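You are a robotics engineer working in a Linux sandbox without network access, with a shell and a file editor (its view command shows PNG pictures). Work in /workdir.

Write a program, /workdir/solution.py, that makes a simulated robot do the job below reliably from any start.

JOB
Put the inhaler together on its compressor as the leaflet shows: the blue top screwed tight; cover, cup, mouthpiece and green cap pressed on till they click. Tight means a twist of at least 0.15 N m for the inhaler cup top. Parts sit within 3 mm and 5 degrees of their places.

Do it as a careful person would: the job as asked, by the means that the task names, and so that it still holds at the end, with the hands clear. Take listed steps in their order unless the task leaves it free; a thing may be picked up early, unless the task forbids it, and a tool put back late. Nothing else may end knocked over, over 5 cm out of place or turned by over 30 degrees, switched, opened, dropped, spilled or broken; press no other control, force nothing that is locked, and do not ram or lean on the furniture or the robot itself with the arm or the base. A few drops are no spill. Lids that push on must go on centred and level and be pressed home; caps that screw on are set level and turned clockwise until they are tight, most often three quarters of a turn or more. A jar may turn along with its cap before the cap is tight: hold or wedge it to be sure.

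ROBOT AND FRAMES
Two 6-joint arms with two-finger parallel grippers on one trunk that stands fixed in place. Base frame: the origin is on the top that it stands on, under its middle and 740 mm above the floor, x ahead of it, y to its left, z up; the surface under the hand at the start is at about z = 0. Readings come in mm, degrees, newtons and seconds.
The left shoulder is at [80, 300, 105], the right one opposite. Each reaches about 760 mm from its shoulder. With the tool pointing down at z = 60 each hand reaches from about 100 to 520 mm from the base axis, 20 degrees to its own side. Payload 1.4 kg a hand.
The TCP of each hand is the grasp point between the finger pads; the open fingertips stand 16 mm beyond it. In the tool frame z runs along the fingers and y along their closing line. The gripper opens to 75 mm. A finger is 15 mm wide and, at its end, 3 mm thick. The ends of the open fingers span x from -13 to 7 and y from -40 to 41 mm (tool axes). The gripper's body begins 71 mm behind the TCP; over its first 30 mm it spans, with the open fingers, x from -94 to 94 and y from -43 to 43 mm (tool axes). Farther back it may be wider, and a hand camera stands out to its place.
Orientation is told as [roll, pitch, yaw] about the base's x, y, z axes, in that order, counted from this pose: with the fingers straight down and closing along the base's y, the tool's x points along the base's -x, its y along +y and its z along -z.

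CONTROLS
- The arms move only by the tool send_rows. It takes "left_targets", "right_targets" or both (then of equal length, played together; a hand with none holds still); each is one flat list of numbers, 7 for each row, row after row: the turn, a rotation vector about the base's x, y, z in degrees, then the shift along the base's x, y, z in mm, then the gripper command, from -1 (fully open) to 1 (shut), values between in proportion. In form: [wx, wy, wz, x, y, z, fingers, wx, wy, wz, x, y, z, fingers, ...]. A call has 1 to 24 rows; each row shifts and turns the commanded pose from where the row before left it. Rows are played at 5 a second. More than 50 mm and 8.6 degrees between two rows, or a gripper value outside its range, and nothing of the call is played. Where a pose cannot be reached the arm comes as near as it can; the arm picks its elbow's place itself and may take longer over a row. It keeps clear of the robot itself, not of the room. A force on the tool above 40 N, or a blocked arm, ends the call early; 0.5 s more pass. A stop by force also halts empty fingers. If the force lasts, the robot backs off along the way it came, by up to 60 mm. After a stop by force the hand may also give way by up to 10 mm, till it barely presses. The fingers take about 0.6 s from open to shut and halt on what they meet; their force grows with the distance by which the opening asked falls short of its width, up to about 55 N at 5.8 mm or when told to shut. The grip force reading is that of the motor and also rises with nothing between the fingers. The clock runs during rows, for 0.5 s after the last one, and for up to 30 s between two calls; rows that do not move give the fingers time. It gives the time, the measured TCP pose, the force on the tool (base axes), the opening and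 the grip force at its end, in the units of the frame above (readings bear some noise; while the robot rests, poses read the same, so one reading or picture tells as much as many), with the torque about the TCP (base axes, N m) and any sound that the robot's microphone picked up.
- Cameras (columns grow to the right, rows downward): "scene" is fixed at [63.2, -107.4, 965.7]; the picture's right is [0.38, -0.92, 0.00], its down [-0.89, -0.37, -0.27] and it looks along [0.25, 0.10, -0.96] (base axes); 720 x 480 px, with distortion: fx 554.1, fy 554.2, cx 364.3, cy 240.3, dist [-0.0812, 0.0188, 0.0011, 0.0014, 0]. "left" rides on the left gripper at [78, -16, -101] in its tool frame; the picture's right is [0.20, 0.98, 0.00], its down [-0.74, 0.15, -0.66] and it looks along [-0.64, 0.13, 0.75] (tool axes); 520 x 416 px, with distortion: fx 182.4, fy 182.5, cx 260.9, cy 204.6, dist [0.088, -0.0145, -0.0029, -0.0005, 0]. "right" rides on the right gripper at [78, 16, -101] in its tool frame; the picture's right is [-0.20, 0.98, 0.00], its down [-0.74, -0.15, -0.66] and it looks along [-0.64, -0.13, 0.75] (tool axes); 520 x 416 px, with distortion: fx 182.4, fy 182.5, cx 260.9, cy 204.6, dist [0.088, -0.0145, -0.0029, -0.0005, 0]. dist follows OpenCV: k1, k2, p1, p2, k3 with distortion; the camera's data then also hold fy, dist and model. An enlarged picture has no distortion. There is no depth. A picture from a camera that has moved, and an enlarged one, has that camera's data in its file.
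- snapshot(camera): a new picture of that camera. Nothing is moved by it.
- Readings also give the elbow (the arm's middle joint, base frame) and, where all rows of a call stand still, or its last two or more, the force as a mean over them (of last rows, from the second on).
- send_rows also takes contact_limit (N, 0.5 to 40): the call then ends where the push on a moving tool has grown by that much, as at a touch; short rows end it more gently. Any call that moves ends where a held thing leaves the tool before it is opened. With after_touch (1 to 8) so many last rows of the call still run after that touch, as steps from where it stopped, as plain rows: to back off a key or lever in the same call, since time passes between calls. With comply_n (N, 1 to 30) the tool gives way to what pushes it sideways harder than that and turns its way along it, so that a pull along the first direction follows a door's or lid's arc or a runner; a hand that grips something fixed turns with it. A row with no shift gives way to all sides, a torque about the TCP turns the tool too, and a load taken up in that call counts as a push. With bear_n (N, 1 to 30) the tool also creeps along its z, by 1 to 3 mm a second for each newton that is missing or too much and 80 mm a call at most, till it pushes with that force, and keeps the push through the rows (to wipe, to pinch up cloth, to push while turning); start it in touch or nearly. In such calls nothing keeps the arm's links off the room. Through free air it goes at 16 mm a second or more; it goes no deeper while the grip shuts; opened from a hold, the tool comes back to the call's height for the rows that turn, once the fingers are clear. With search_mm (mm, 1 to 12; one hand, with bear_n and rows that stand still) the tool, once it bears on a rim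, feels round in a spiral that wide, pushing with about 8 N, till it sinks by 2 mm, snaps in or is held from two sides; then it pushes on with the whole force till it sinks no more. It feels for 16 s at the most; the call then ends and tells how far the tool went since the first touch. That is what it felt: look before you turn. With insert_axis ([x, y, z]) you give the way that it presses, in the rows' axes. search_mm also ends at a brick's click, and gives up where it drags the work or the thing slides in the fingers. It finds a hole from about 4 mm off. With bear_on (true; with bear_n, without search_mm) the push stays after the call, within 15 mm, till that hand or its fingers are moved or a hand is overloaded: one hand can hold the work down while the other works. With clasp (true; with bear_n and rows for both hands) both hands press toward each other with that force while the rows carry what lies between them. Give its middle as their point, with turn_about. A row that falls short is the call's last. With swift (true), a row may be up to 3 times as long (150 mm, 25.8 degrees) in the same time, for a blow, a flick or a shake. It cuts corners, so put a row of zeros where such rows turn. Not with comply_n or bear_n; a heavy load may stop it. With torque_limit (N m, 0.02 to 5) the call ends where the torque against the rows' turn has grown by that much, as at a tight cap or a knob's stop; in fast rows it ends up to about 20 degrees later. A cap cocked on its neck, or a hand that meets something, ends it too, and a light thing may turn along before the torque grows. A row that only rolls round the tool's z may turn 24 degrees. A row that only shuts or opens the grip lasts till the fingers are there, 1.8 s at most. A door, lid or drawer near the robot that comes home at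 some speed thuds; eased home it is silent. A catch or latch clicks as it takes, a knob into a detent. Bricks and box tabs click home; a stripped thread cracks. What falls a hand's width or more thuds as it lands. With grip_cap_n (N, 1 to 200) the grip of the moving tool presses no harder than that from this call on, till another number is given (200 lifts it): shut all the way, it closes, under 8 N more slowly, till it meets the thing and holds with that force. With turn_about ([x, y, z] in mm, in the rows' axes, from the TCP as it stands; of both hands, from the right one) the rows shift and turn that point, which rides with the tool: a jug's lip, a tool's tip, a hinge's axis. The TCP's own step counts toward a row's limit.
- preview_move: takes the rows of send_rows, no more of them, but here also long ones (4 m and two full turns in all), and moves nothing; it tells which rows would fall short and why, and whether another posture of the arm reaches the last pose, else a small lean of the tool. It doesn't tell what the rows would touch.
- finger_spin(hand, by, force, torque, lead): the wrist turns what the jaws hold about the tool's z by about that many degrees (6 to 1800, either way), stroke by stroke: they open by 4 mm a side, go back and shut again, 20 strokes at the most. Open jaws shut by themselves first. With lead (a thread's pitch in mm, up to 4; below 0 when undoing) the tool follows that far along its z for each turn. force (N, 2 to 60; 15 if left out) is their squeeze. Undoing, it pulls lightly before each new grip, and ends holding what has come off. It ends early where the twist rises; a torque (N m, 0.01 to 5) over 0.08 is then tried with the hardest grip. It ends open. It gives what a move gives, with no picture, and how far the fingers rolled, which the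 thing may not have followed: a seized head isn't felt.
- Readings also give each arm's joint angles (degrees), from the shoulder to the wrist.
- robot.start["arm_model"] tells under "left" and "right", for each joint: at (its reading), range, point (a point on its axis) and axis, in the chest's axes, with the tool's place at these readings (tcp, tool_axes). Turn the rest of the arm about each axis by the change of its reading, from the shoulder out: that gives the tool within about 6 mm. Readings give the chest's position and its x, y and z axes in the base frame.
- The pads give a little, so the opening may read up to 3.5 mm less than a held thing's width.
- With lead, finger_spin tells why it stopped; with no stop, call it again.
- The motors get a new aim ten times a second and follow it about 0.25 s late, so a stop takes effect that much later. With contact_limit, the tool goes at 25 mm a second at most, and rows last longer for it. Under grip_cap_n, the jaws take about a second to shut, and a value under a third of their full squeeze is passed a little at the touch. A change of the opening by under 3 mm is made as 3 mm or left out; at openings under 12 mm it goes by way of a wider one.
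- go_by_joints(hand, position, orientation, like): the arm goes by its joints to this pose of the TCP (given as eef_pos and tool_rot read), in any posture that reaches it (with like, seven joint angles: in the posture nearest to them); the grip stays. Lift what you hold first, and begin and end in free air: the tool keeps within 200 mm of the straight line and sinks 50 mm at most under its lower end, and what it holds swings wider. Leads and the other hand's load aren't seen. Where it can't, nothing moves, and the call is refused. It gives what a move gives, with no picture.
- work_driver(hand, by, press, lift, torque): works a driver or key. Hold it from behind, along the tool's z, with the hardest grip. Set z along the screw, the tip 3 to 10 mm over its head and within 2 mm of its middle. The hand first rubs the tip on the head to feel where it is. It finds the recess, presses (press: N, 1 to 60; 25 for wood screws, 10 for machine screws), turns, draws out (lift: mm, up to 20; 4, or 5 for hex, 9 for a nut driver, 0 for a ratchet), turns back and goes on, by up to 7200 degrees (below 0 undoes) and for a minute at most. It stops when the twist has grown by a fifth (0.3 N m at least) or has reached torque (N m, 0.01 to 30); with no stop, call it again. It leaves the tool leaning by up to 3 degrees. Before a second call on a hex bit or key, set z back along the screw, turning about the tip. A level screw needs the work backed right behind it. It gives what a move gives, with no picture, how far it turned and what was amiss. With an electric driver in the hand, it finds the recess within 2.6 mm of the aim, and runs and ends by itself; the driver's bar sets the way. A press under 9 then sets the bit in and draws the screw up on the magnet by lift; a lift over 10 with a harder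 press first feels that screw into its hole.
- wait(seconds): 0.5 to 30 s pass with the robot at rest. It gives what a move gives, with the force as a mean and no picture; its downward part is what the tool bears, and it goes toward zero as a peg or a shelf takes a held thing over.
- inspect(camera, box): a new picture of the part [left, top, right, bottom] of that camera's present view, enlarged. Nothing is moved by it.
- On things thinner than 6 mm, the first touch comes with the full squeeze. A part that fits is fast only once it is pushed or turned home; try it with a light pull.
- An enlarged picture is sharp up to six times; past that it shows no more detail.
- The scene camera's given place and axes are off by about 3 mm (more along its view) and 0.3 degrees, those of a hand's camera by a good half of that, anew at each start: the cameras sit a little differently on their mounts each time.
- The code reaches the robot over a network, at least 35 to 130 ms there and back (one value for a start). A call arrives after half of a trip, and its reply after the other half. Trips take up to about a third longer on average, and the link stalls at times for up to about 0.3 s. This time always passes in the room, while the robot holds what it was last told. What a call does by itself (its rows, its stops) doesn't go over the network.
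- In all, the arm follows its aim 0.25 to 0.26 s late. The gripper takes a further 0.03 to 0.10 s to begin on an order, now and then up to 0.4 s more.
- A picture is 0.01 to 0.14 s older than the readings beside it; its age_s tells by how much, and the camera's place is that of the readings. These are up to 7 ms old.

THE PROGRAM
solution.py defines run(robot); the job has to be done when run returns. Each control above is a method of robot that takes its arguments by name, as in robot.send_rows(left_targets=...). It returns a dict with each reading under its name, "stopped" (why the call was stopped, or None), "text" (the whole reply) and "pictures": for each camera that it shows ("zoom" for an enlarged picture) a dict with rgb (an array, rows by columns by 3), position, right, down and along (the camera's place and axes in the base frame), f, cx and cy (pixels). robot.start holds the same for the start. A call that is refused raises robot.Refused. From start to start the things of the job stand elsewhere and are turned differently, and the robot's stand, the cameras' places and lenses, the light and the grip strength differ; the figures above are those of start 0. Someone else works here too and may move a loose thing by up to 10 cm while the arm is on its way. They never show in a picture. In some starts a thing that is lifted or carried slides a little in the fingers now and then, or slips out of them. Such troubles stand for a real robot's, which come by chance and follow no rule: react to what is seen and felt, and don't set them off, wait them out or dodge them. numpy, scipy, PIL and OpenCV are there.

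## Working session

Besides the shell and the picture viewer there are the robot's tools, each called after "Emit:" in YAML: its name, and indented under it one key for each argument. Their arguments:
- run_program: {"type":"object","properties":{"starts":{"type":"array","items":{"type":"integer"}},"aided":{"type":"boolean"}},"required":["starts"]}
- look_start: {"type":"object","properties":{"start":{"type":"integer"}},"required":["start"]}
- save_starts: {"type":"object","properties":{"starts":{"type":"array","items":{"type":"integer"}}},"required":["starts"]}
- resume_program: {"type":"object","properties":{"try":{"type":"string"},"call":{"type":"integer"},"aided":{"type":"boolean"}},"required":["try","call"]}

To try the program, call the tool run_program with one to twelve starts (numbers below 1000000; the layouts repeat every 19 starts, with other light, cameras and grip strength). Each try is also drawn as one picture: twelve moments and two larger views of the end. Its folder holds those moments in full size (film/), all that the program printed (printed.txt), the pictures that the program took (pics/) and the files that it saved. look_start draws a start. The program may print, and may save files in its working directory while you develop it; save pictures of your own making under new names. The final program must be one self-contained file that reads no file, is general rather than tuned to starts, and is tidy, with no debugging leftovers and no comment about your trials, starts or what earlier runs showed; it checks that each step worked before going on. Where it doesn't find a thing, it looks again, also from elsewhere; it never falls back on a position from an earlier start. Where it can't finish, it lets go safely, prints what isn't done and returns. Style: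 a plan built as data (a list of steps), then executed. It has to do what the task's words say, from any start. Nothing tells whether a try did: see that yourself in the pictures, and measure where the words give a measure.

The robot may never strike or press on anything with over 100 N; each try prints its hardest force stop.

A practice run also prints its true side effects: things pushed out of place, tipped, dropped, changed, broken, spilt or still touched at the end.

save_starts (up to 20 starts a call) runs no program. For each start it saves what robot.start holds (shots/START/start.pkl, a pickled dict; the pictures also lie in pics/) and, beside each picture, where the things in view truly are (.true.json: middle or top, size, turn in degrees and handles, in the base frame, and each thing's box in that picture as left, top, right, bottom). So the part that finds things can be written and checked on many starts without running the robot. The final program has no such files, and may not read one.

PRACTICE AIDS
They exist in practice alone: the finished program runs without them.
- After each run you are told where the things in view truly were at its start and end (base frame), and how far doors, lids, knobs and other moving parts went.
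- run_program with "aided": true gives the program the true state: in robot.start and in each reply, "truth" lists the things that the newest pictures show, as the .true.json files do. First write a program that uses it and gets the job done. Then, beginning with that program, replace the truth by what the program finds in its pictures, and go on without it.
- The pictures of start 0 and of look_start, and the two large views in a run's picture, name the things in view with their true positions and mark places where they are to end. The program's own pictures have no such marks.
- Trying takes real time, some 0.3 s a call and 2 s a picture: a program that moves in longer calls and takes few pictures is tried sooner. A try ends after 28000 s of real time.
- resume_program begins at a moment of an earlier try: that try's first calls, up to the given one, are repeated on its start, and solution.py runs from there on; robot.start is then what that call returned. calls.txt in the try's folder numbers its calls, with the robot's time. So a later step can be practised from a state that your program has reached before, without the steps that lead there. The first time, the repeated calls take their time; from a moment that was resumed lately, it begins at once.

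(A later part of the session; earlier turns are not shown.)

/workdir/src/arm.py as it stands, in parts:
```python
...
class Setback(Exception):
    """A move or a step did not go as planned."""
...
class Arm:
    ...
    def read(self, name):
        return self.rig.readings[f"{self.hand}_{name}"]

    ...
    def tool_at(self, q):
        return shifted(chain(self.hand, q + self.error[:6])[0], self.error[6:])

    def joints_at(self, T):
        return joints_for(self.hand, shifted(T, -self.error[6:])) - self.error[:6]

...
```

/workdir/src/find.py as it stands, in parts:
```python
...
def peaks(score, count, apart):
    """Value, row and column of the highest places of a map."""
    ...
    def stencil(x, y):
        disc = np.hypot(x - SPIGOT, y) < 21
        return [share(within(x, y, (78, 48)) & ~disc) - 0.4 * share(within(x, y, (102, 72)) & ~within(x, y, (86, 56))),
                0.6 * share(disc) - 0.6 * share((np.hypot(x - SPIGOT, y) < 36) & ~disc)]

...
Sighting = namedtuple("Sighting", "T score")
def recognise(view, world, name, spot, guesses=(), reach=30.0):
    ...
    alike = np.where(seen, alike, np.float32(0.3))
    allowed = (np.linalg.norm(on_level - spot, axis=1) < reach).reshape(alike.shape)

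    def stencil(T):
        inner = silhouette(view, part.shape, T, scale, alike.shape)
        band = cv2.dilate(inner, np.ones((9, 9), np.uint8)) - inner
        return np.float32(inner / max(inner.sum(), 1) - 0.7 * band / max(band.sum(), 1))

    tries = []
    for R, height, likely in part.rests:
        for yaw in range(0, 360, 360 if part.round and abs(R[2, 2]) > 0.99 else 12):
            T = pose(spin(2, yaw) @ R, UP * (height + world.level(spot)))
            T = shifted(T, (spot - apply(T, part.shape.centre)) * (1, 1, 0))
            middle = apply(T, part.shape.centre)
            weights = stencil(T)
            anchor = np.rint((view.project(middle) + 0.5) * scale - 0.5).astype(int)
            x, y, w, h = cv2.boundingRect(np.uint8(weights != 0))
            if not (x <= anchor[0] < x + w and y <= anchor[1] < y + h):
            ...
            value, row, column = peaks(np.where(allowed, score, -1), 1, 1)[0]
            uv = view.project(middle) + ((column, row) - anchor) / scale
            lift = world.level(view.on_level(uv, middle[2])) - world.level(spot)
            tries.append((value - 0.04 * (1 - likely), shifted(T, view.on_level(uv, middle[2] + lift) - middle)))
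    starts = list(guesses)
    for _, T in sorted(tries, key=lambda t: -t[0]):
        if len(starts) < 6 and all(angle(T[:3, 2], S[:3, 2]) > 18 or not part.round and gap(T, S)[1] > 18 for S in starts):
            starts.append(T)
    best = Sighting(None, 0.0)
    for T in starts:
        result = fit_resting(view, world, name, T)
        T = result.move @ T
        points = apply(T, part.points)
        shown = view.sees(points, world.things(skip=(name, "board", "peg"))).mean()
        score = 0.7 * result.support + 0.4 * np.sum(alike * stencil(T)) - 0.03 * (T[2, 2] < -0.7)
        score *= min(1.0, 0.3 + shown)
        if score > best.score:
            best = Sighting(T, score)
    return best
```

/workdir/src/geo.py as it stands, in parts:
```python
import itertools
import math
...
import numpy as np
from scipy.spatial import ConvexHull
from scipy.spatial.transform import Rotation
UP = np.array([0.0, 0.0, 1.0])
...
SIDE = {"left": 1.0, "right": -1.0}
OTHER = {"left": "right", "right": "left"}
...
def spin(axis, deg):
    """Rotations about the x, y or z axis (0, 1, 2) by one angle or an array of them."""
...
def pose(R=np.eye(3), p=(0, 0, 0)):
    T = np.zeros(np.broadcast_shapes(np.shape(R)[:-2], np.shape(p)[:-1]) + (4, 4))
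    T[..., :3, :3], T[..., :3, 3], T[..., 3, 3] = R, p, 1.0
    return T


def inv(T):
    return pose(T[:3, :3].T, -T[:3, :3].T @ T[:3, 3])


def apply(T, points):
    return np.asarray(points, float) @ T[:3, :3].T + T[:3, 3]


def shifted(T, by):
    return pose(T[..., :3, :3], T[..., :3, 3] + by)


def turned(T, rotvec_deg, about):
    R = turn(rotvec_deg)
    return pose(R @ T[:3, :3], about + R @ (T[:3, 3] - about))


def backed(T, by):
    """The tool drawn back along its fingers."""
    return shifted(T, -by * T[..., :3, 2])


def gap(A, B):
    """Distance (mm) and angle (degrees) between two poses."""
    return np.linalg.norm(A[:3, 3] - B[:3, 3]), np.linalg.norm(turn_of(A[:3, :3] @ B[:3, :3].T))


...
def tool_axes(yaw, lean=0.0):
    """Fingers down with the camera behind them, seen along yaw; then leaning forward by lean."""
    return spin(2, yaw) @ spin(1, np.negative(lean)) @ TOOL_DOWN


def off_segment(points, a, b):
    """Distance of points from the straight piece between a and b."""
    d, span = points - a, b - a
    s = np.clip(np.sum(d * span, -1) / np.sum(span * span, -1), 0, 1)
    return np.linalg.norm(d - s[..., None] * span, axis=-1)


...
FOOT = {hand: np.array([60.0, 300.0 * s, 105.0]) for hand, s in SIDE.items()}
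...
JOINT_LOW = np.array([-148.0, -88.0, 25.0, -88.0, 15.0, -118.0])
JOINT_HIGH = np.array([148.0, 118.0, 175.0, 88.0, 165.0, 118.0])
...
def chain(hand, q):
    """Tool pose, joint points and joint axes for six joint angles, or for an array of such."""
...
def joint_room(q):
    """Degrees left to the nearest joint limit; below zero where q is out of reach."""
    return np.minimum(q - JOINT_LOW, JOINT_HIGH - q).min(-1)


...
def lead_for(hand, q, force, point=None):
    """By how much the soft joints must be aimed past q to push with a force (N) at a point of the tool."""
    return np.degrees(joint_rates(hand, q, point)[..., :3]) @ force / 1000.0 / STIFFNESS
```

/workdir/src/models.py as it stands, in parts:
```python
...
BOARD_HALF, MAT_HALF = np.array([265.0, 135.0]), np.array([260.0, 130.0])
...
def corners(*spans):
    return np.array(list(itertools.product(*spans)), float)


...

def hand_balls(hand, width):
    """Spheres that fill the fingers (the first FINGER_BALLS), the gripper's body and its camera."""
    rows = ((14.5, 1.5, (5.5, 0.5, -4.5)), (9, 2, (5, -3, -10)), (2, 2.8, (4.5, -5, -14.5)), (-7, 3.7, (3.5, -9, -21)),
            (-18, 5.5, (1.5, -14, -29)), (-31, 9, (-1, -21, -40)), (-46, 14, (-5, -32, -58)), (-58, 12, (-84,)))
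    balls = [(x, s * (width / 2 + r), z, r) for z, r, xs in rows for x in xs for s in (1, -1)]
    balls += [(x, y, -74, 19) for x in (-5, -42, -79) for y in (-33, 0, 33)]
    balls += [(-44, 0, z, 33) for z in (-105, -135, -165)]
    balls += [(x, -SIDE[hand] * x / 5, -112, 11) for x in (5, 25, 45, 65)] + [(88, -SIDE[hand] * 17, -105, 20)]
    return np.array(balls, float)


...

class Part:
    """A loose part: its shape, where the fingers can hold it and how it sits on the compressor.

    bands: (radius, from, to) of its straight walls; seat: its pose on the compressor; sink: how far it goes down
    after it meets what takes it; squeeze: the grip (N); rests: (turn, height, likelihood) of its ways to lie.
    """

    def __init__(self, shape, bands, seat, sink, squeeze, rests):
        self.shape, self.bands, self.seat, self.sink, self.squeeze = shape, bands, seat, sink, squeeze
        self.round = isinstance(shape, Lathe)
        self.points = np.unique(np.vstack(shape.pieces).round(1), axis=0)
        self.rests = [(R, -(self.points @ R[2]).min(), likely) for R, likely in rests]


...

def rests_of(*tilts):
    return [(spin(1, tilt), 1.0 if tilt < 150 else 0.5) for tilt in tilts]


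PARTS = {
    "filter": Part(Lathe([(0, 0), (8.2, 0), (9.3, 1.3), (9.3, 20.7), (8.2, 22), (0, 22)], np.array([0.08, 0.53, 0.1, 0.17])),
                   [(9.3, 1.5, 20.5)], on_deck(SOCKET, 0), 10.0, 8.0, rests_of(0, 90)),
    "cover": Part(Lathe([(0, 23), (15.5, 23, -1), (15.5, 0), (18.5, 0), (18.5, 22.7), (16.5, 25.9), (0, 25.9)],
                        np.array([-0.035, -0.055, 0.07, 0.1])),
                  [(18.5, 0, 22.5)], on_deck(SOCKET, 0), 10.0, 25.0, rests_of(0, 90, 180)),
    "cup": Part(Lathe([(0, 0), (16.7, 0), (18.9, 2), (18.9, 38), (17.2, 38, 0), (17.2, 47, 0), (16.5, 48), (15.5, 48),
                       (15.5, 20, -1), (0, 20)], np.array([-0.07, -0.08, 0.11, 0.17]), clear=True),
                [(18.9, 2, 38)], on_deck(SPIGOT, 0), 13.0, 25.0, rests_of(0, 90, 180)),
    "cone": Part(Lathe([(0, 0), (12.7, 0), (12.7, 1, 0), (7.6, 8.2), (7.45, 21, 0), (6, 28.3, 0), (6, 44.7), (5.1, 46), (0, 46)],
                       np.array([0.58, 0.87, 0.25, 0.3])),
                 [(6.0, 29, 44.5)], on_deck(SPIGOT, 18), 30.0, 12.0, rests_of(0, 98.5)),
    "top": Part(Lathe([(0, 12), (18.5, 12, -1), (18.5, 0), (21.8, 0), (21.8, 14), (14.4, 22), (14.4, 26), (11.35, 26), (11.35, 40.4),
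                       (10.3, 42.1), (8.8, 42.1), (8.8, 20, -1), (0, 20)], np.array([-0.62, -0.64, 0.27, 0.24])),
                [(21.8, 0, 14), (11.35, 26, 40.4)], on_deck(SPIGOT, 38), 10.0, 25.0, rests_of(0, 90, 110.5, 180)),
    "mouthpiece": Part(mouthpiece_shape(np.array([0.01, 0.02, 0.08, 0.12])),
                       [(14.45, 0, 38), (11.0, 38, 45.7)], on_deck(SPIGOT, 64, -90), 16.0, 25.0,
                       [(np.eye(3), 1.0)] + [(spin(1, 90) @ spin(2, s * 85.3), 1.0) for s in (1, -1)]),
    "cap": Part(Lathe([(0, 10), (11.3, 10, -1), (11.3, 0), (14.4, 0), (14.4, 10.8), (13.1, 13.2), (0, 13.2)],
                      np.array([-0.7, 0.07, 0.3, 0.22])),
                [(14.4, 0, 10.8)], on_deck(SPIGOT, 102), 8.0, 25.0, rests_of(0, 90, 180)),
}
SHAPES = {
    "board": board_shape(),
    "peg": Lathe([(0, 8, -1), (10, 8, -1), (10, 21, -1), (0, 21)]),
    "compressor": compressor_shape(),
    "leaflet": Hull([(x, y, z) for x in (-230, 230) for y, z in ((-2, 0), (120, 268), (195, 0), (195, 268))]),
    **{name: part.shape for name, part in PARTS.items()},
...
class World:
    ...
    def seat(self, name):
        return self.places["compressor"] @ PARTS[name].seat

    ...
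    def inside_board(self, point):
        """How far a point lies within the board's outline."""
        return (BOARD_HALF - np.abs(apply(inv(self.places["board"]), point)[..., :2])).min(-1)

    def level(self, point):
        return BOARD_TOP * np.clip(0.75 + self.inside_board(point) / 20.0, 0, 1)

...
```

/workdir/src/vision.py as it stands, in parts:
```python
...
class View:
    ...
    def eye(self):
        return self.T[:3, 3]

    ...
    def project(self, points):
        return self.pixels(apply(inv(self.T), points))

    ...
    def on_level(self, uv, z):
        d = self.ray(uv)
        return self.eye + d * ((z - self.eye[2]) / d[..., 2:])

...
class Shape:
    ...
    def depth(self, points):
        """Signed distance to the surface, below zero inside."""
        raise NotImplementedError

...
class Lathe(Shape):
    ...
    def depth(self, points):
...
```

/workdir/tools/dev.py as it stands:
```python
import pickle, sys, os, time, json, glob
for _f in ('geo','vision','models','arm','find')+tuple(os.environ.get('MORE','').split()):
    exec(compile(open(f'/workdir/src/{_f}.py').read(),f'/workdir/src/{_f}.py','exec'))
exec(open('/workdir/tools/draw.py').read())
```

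View /workdir/pics/a.png

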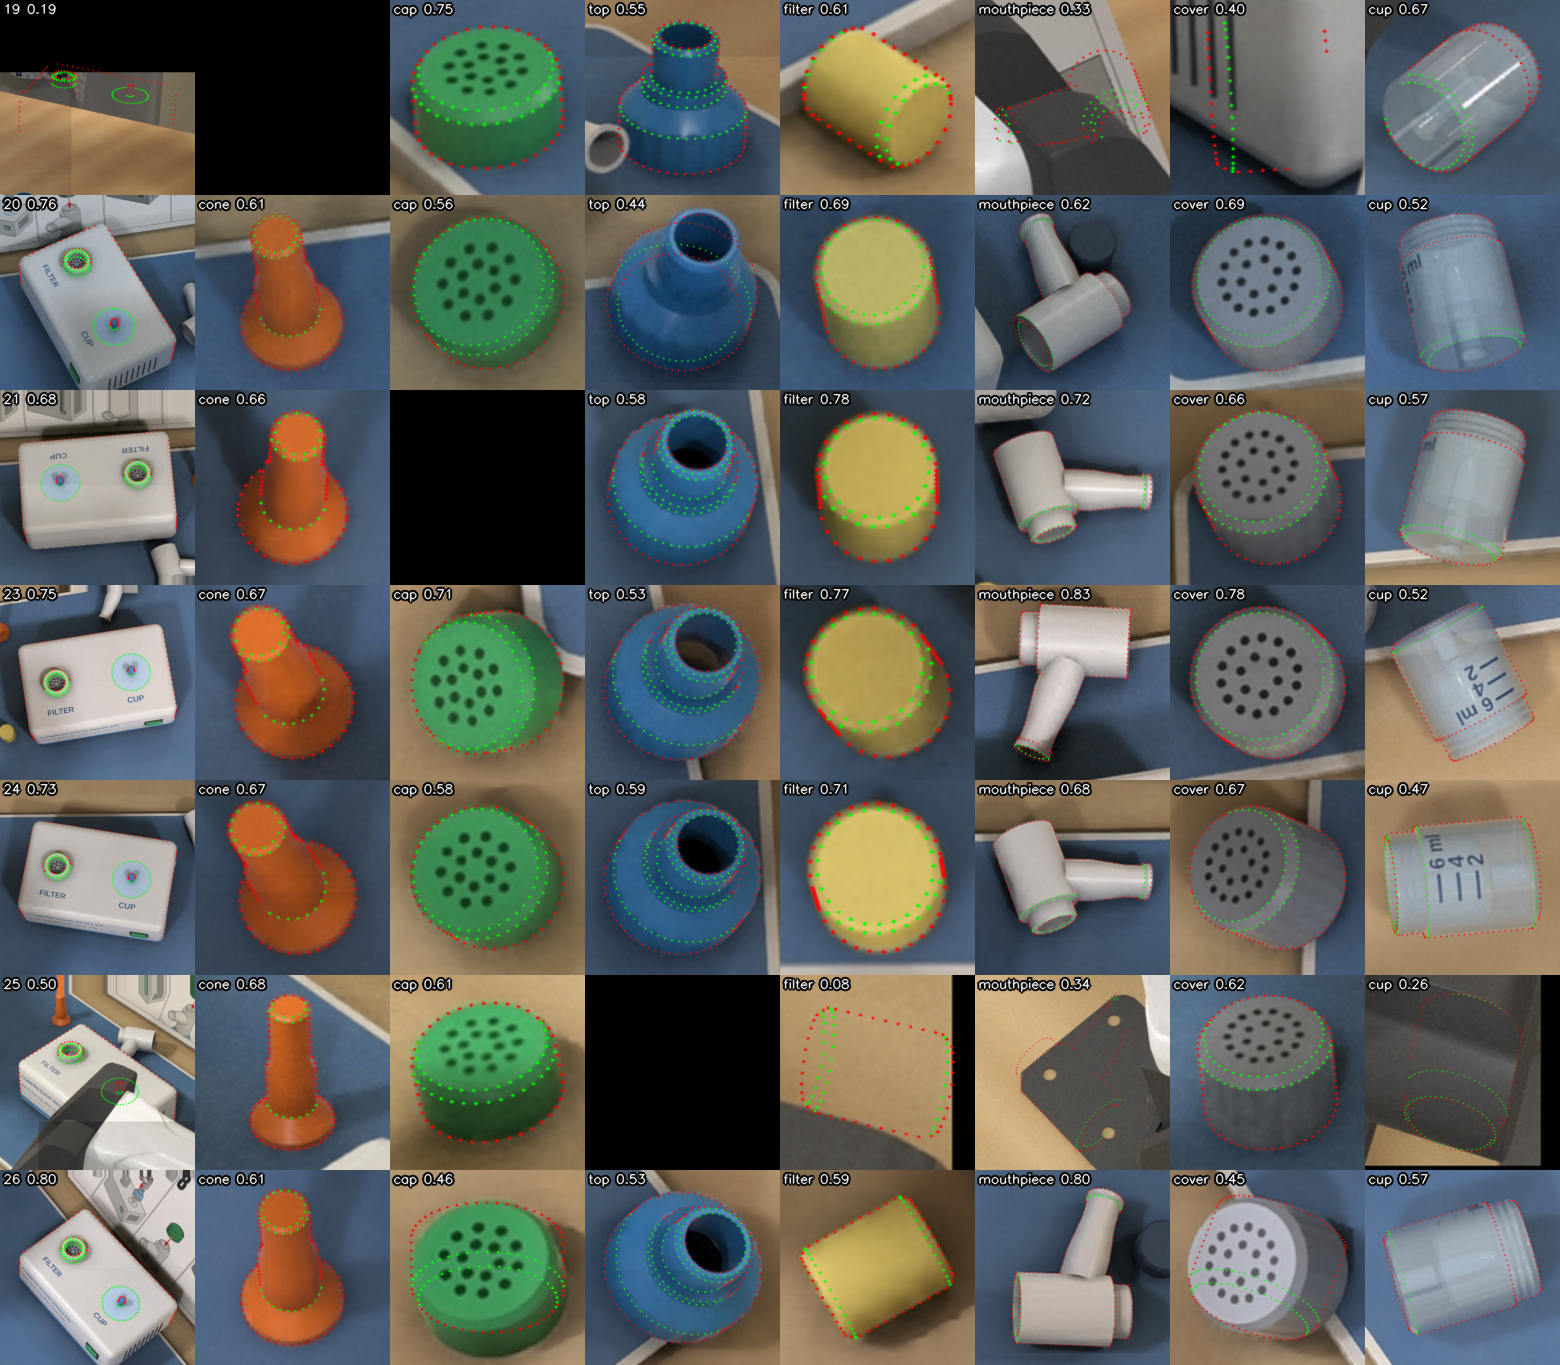

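```bash
cd /workdir && python - <<'E'
import re
p='src/find.py'; s=open(p).read()
old=s[s.index("    tries = []\n    for R, height, likely"):s.index("    best = Sighting(None, 0.0)")]
new='''    starts = [(T, 1.0) for T in guesses]
    for R, height, likely in part.rests:
        tries = []
        for yaw in range(0, 360, 360 if part.round and abs(R[2, 2]) > 0.99 else 12):
            T = pose(spin(2, yaw) @ R, UP * (height + world.level(spot)))
            T = shifted(T, (spot - apply(T, part.shape.centre)) * (1, 1, 0))
            middle = apply(T, part.shape.centre)
            weights = stencil(T)
            anchor = np.rint((view.project(middle) + 0.5) * scale - 0.5).astype(int)
            x, y, w, h = cv2.boundingRect(np.uint8(weights != 0))
            if not (x <= anchor[0] < x + w and y <= anchor[1] < y + h):
                continue
            score = cv2.filter2D(alike, -1, weights[y:y + h, x:x + w], anchor=tuple((anchor - (x, y)).tolist()))
            value, row, column = peaks(np.where(allowed, score, -1), 1, 1)[0]
            uv = view.project(middle) + ((column, row) - anchor) / scale
            lift = world.level(view.on_level(uv, middle[2])) - world.level(spot)
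            tries.append((value, shifted(T, view.on_level(uv, middle[2] + lift) - middle)))
        kept = []
        for _, T in sorted(tries, key=lambda t: -t[0]):
            if len(kept) < (4 if part.shape.clear else 2) and all(gap(T, K)[1] > 30 for K in kept):
                kept.append(T)
        starts += [(T, likely) for T in kept]
        if kept and R[2, 2] > 0.99 and abs(world.inside_board(kept[0][:3, 3])) < part.shape.radius:
            starts.append((turned(kept[0], np.cross(UP, world.off_board(spot)) * 16, apply(kept[0], part.shape.centre)), likely))
'''
s=s.replace(old,new)
s=s.replace("    for T in starts:\n        result = fit_resting","    for T, likely in starts:\n        result = fit_resting")
s=s.replace(" - 0.03 * (T[2, 2] < -0.7)"," - 0.08 * (1 - likely)")
open(p,'w').write(s)
p='src/models.py'; s=open(p).read()
s=s.replace('''    def level(self, point):''','''    def off_board(self, point):
        """The way from a point out over the board's nearest edge."""
        local = apply(inv(self.places["board"]), point)[:2]
        k = np.argmin(BOARD_HALF - np.abs(local))
        return self.places["board"][:3, k] * np.sign(local[k])

    def level(self, point):''')
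s=s.replace('''def rests_of(*tilts):
    return [(spin(1, tilt), 1.0 if tilt < 150 else 0.5) for tilt in tilts]''','''def rests_of(steady, *others):
    return [(spin(1, tilt), 1.0 if tilt in steady else 0.0) for tilt in (*steady, *others)]''')
s=s.replace("10.0, 8.0, rests_of(0, 90))","10.0, 8.0, rests_of((0, 90)))")
s=s.replace("10.0, 25.0, rests_of(0, 90, 180))","10.0, 25.0, rests_of((0,), 90, 180))")
s=s.replace("13.0, 25.0, rests_of(0, 90, 180))","13.0, 25.0, rests_of((0, 90), 180))")
s=s.replace("rests_of(0, 98.5)","rests_of((0,), 98.5)").replace("rests_of(0, 90, 110.5, 180)","rests_of((0,), 90, 110.5, 180)").replace("8.0, 25.0, rests_of(0, 90, 180)","8.0, 25.0, rests_of((0,), 90, 180)")
old=s[s.index("def hand_balls"):s.index("class Part:")]
new='''def hand_balls(hand):
    """Spheres that fill the shut fingers, the gripper's body and its camera: middle, radius, finger (1, -1 or 0)."""
    rows = ((14.5, 1.5, (5.5, 0.5, -4.5)), (9, 2, (5, -3, -10)), (2, 2.8, (4.5, -5, -14.5)), (-7, 3.7, (3.5, -9, -21)),
            (-18, 5.5, (1.5, -14, -29)), (-31, 9, (-1, -21, -40)), (-46, 14, (-5, -32, -58)), (-58, 12, (-84,)))
    balls = [(x, s * r, z, r, s) for z, r, xs in rows for x in xs for s in (1, -1)]
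    balls += [(x, y, -74, 19, 0) for x in (-5, -42, -79) for y in (-33, 0, 33)]
    balls += [(-44, 0, z, 33, 0) for z in (-105, -135, -165)]
    balls += [(x, -SIDE[hand] * x / 5, -112, 11, 0) for x in (5, 25, 45, 65)] + [(88, -SIDE[hand] * 17, -105, 20, 0)]
    return np.array(balls, float)


HAND_BALLS = {hand: hand_balls(hand) for hand in SIDE}
FINGERTIPS = 30  # so many of the spheres come first
LINK_BALLS = np.array([np.r_[np.eye(6)[k] * (1 - s) + np.eye(6)[k + 1] * s, radius]
                       for k, radius, count in ((1, 46, 6), (2, 46, 6), (3, 40, 2)) for s in np.arange(count) / count])


def hand_middles(hand, T, width):
    """Where the hand's spheres lie, for one or many tool poses and openings."""
    balls = HAND_BALLS[hand]
    local = balls[:, :3] + np.multiply.outer(np.divide(width, 2), np.outer(balls[:, 4], (0, 1, 0)))
    return local @ np.swapaxes(T[..., :3, :3], -1, -2) + T[..., None, :3, 3]


'''
s=s.replace(old,new)
open(p,'w').write(s)
E
cat > src/plan.py <<'E'


# ---------------------------------------------------------------- planning holds and ways

STANDOFF, PLAY, HOVER, FULL_PUSH = 42.0, 18.0, 12.0, 24.0
TURNS = pose(spin(2, np.arange(0, 360, 15.0)))


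def dislike(value, needed, ample):
    """Nothing where a margin is ample, 1 where it is just enough, and endless below that."""
    return np.where(value < needed, np.inf, np.clip((ample - value) / (ample - needed), 0, 1) ** 2)


def pad_margin(points):
    """How far points in the tool's frame lie within the outline of the finger pads."""
    x, z = points[..., 0], points[..., 2]
    return np.min([7 - x, 16 - z, (x + 19 - 0.875 * z) / 1.33, z + 12], 0)


class Holds:
    """The ways to hold a part across its axis. tools[k, turn] are in the part's frame."""

    def __init__(self, part):
        found = []
        for (radius, low, high), lean in itertools.product(part.bands, range(-170, 181, 10)):
            R, wall = tool_axes(0, lean), np.outer(np.arange(low + 0.5, high - 0.5, 0.5), UP)
            for height in np.arange(low - 12, high + 16, 2.0 if high - low < 18 else 3.0):
                tcps = corners(np.arange(-14, 15.0), [0], [height])
                touch = np.clip((pad_margin((wall - tcps[:, None]) @ R) - 1) / 4, 0, 1).sum(1) * 0.5
                k = np.argmax(np.minimum(touch, 13) - 0.12 * np.abs(tcps[:, 0] + 3 * R[0, 0]))
                if touch[k] > 2.0:
                    found.append((pose(R, tcps[k]), 2 * radius, 1.5 * dislike(touch[k], 2.0, 12.0)))
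        tools, self.widths, costs = map(np.array, zip(*found))
        self.tools, self.costs = TURNS @ tools[:, None], costs[:, None]
        for opened, needed in ((0.0, -0.3), (PLAY, 2.5)):
            middles = hand_middles("left", self.tools[:, :1] if part.round else self.tools, self.widths[:, None] + opened)
            room = (part.shape.depth(middles) - HAND_BALLS["left"][:, 3]).min(-1)
            self.costs = self.costs + np.where(room < needed, np.inf, np.zeros(len(TURNS)))
            if opened and not part.round:
                self.costs += dislike(room, needed, 6.0)


HOLDS = functools.lru_cache(None)(lambda name: Holds(PARTS[name]))


def robot_room(arm, points):
    """Distance from points to the robot's pole, its feet and its other arm."""
    other = arm.rig.arms[OTHER[arm.hand]]
    T, joints, _ = chain(other.hand, other.q)
    rods = [(np.zeros(3), UP * 1000, 30), (np.zeros(3), UP, 55), *((foot * (1, 1, 0), foot, 60) for foot in FOOT.values()),
            (joints[1], joints[2], 48), (joints[2], joints[3], 48), (joints[3], joints[4], 45),
            (joints[4], apply(T, (-35, 0, -70)), 62), (apply(T, (-20, 0, -70)), apply(T, (0, 0, -10)), 45),
            (joints[4], apply(T, (88, 0, -105)), 38)]
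    return np.min([off_segment(points, a, b) - radius for a, b, radius in rods], 0)


def clearance(world, arm, q, width, skip=()):
    """The room left round the fingertips and round the rest of the arm, for many postures."""
    T, joints, _ = chain(arm.hand, q + arm.error[:6])
    hand, links = hand_middles(arm.hand, T, width) + arm.error[6:], LINK_BALLS[6:, :6] @ joints
    radii = np.r_[HAND_BALLS[arm.hand][:, 3], LINK_BALLS[6:, 6]]
    room = world.room(np.concatenate([hand, links], -2), skip) - radii
    outer, outer_radii = hand[:, FINGERTIPS - 2::2], HAND_BALLS[arm.hand][FINGERTIPS - 2::2, 3]
    own = np.minimum(robot_room(arm, outer), off_segment(outer, joints[:, None, 1], joints[:, None, 2]) - 45)
    return room[:, :FINGERTIPS].min(1), np.minimum(room[:, FINGERTIPS:].min(1), (own - outer_radii).min(1) - 8)


def strain(world, arm, name, P, among=True, seated=False):
    """How awkward each hold is for a part at pose P; endless where the arm can't take it."""
    part, holds = PARTS[name], HOLDS(name)
    tools = P @ holds.tools
    slope = np.abs(tools[..., 2, 1])
    cost = np.where(among & (slope < 0.45) & (tools[..., 2, 2] < 0.1), holds.costs + 8 * slope ** 2, np.inf)

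    def add(judge):
        live = np.isfinite(cost)
        if live.any():
            cost[live] += judge(tools[live], np.broadcast_to(holds.widths[:, None], live.shape)[live])

    def reach(T, _):
        q = arm.joints_at(T)
        ends = backed(T, STANDOFF), shifted(T, UP * (part.sink + HOVER if seated else 25.0))
        spare = np.min([joint_room(q)] + [joint_room(arm.joints_at(end)) + 2 for end in ends], 0)
        toll = dislike(spare, 4.0, 14.0) + 0.3 * dislike(q[:, 2], 35.0, 70.0) + 0.4 * (1 + T[:, 2, 2])
        if seated and part.clicks:
            lead = lead_for(arm.hand, q, -UP * FULL_PUSH)
            toll += dislike(joint_room(q + lead), -4.0, 8.0) + np.abs(lead).max(1) / 40
        return toll

    def room(opened, back, needed):
        def judge(T, width):
            tips, rest = clearance(world, arm, arm.joints_at(backed(T, back)), width + opened, (name,))
            return (dislike(tips, needed, needed + 4.0) + dislike(rest, 6.0, 22.0)) / 2
        return judge

    for judge in (reach, room(PLAY, 0.0, 1.2), room(0.0, 0.0, 1.2), room(PLAY, STANDOFF / 2, 2.0)):
        add(judge)
    return cost


def free_spots(world, name, count=4):
    """Roomy, flat places for setting a part down on its way."""
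    grid = corners(np.arange(170.0, 430.0, 10.0), np.arange(-260.0, 261.0, 10.0), [0]).reshape(26, 53, 3)
    room = world.room(grid + UP * 100, (name, "board")) * 0
    room = np.min([np.minimum(SHAPES[n].depth(apply(inv(T), grid + UP * 20)), 90) for n, T in world.places.items()
                   if n not in (name, "board")], 0)
    score = np.where(np.abs(world.inside_board(grid)) > PARTS[name].shape.radius + 8, room, 0)
    spots = [grid[i, j] for value, i, j in peaks(score - 0.06 * np.abs(grid[..., 1]), count, 9) if value > 35]
    return [spot + UP * world.level(spot) for spot in spots]


Move = namedtuple("Move", "arm width pick place goal final cost")


def plan_move(world, arms, name, stop_cost=3.0):
    """The first move of the best series that takes a part to its seat, if need be by way of the table."""
    part, holds = PARTS[name], HOLDS(name)

    def strains(P, **options):
        return np.array([strain(world, arm, name, P, **options) for arm in arms])

    def merged(cost):
        return cost.min(-1, keepdims=True) if part.round else cost

    stations = [world.places[name], world.seat(name)]
    tables = [strains(stations[0]), strains(stations[1], seated=True)]
    direct = (merged(tables[0]) + merged(tables[1])).min()
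    if direct > merged(tables[0]).min() + merged(tables[1]).min() + stop_cost or not np.isfinite(direct):
        among = np.isfinite(merged(tables[0]).min(0)) | np.isfinite(merged(tables[1]).min(0))
        for spot, (R, height, steady) in itertools.product(free_spots(world, name), part.rests):
            for yaw in range(0, 360 * bool(steady), 360 if part.round and R[2, 2] > 0.99 else 45):
                P = pose(spin(2, yaw) @ R, spot + UP * height)
                stations.append(shifted(P, (spot - apply(P, part.shape.centre)) * (1, 1, 0)))
                tables.append(strains(stations[-1], among=among))
    flat = np.array([merged(table).ravel() for table in tables])
    legs = np.array([(row + flat).min(1) for row in flat]) + stop_cost
    left, following = dijkstra(np.where(np.isfinite(legs), legs, 0), indices=1, return_predecessors=True)
    if not np.isfinite(left[0]):
        raise Setback(f"no way to take the {name} to its place")
    to = following[0]
    a, k, turn_index = np.unravel_index(np.argmin(flat[0] + flat[to]), merged(tables[0]).shape)
    pick, place = (stations[s] @ holds.tools[k, tables[s][a, k].argmin() if part.round else turn_index] for s in (0, to))
    return Move(arms[a], holds.widths[k], pick, place, place @ inv(pick) @ stations[0], to == 1, left[0])


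def route(world, arm, goal, wanted=22.0):
    """Corners of a way through free air to a posture, with whatever the hand holds."""
    start, skip = arm.q, (arm.held.name,) if arm.held else ()
    weights = np.array([1.3, 1.2, 1.0, 0.7, 0.6, 0.4])

    def room(q):
        tips, rest = clearance(world, arm, q, arm.width if not arm.held else arm.held.width, skip)
        if arm.held:
            T = arm.tool_at(q) @ arm.held.grip
            points = PARTS[arm.held.name].points[::4] @ np.swapaxes(T[:, :3, :3], 1, 2) + T[:, None, :3, 3]
            tips = np.minimum(tips, world.room(points, skip).min(1))
        return np.minimum(tips, rest)

    ends = np.array([start, goal])
    end_room, end_places = room(ends), arm.tool_at(ends)[:, :3, 3]

    def free(q):
        away = np.linalg.norm(arm.tool_at(q)[:, None, :3, 3] - end_places, axis=-1)
        return room(q) >= np.minimum(wanted, (end_room - 2.0 + 0.15 * away).min(1))

    rng = np.random.default_rng(1)
    nodes = start + (goal - start) * rng.choice([0, 0, 0.25, 0.5, 0.75, 1, 1], (500, 1))
    nodes = nodes + rng.normal(size=nodes.shape) * rng.choice([6, 14, 28], (500, 1)) - (0, 8, 4, 4, 0, 0)
    nodes = np.clip(nodes, JOINT_LOW + 3, JOINT_HIGH - 3)
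    nodes = np.vstack([ends, nodes[free(nodes)][:160]])
    lengths = np.linalg.norm((nodes[:, None] - nodes) * weights, axis=-1) + 12.0
    checked = set()
    for _ in range(400):
        _, following = dijkstra(lengths, indices=1, return_predecessors=True)
        path = [0]
        while path[-1] > 1 or len(path) == 1:
            path.append(following[path[-1]])
        if path[-1] < 0:
            break
        for a, b in zip(path, path[1:]):
            if (a, b) not in checked and not free(np.linspace(nodes[a], nodes[b], int(lengths[a, b] / 1.5))).all():
                lengths[a, b] = lengths[b, a] = 0
                break
            checked.add((a, b))
        else:
            return nodes[path[1:]]
    if wanted > 10:
        return route(world, arm, goal, wanted / 2)
    raise Setback(f"no free way for the {arm.hand} arm")
E
sed -i 's/^import itertools/import functools\nimport itertools/; s/^from scipy.spatial import ConvexHull/from scipy.sparse.csgraph import dijkstra\nfrom scipy.spatial import ConvexHull/' src/geo.py
sed -i '/room = world.room(grid + UP \* 100/d' src/plan.py
python - <<'E'
p='/workdir/src/models.py'; s=open(p).read()
s=s.replace("    def __init__(self, shape, bands, seat, sink, squeeze, rests):\n","    def __init__(self, shape, bands, seat, sink, squeeze, rests, clicks=False):\n")
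s=s.replace("        self.round = isinstance(shape, Lathe)","        self.round, self.clicks = isinstance(shape, Lathe), clicks")
s=s.replace("10.0, 25.0, rests_of((0,), 90, 180))","10.0, 25.0, rests_of((0,), 90, 180), clicks=True)")
s=s.replace("rests_of((0, 90), 180))","rests_of((0, 90), 180), clicks=True)")
s=s.replace("for s in (1, -1)]),\n    \"cap\"","for s in (1, -1)], clicks=True),\n    \"cap\"")
s=s.replace("8.0, 25.0, rests_of((0,), 90, 180))","8.0, 25.0, rests_of((0,), 90, 180), clicks=True)")
open(p,'w').write(s)
E
grep -n "clicks" src/models.py; python -c "
import json
for o in json.load(open('shots/1/pics/000_scene.true.json'))['things']: print(o)"; cat tools/t10.py | head -12
```

```text
79:    def __init__(self, shape, bands, seat, sink, squeeze, rests, clicks=False):
81:        self.round, self.clicks = isinstance(shape, Lathe), clicks
99:                  [(18.5, 0, 22.5)], on_deck(SOCKET, 0), 10.0, 25.0, rests_of((0,), 90, 180), clicks=True),
102:                [(18.9, 2, 38)], on_deck(SPIGOT, 0), 13.0, 25.0, rests_of((0, 90), 180), clicks=True),
111:                       [(np.eye(3), 1.0)] + [(spin(1, 90) @ spin(2, s * 85.3), 1.0) for s in (1, -1)], clicks=True),
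114:                [(14.4, 0, 10.8)], on_deck(SPIGOT, 102), 8.0, 25.0, rests_of((0,), 90, 180), clicks=True),
{'name': 'inhaler compressor', 'centre': [385.0, -127.0, 49.0], 'size': [170.0, 110.0, 81.0], 'yaw': -164.0, 'tilt': 0, 'foot_top_z': [8.0, 89.0], 'box': [352, 143, 449, 257]}
{'name': 'felt air filter', 'centre': [301.0, 12.0, 19.0], 'size': [19.0, 19.0, 22.0], 'yaw': -45.0, 'tilt': 0, 'foot_top_z': [8.0, 30.0], 'box': [319, 252, 331, 266]}
{'name': 'mist jet cone', 'centre': [447.0, 13.0, 31.0], 'size': [25.0, 25.0, 46.0], 'yaw': 7.0, 'tilt': 0, 'foot_top_z': [8.0, 54.0], 'box': [311, 171, 324, 192]}
{'name': 'air filter cover', 'centre': [229.0, 129.0, 21.0], 'size': [37.0, 37.0, 26.0], 'yaw': -143.0, 'tilt': 0, 'foot_top_z': [8.0, 34.0], 'box': [248, 295, 272, 320]}
{'name': 'inhaler medicine cup', 'centre': [256.0, -292.0, 27.0], 'size': [38.0, 38.0, 48.0], 'yaw': -2.0, 'tilt': 90, 'foot_top_z': [8.0, 46.0], 'box': [493, 245, 517, 279]}
{'name': 'inhaler cup top', 'centre': [446.0, -337.0, 29.0], 'size': [44.0, 44.0, 42.0], 'yaw': -67.0, 'tilt': 0, 'foot_top_z': [8.0, 50.0], 'box': [494, 149, 516, 176]}
{'name': 'inhaler mouthpiece', 'centre': [374.0, -240.0, 20.0], 'size': [29.0, 66.0, 46.0], 'yaw': 23.0, 'tilt': 90, 'foot_top_z': [2.0, 38.0], 'box': [453, 184, 483, 225]}
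{'name': 'air valve cap', 'centre': [218.0, 202.0, 7.0], 'size': [29.0, 29.0, 13.0], 'yaw': -61.0, 'tilt': 0, 'foot_top_z': [0.0, 13.0], 'box': [209, 311, 228, 330]}
{'name': 'blue work board', 'centre': [335.0, -103.0, 11.0], 'size': [530.0, 270.0, 21.0], 'yaw': -92.0, 'tilt': 0, 'foot_top_z': [0.0, 21.0], 'box': [238, 157, 544, 324]}
{'name': 'inhaler leaflet', 'centre': [598.0, -125.0, 133.0], 'size': [420.0, 193.0, 265.0], 'yaw': -91.0, 'tilt': 0, 'foot_top_z': [0.0, 265.0], 'box': [246, -11, 515, 162]}
exec(open('tools/dev.py').read())
ims=[]
for s,i in ((20,2),(20,3),(24,6),(24,7)):
    D=pickle.load(open(f'runs/010_start{s}/data.pkl','rb')); d=D['hand'][i]; v=View(d['pic']); T=chain(d['h'],d['q'])[0]; op=d['op']
    im=(255*(v.rgb[...,::-1]/255.)**0.5).astype(np.uint8); im=cv2.resize(im,None,fx=1.5,fy=1.5,interpolation=cv2.INTER_CUBIC)
    for sg in (1,-1):
        for x,t,z in ((7,0,16),(-5,0,16),(7,3,16),(7,0,0),(-19,0,0),(7,7,0),(7,0,-20),(-37,0,-20),(7,14,-20)):
            p=(v.project(apply(T,[x,sg*(op/2+t),z]))+.5)*1.5-.5; cv2.circle(im,tuple(p.round().astype(int)),3,(0,0,255) if x==7 and t==0 else (0,255,0) if t==0 else (255,0,0),-1)
    ims.append(im[::-1,::-1][:480]); print(op,(inv(T)@v.T)[:3,3])
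sheet(ims,2,'pics/a.png')
```

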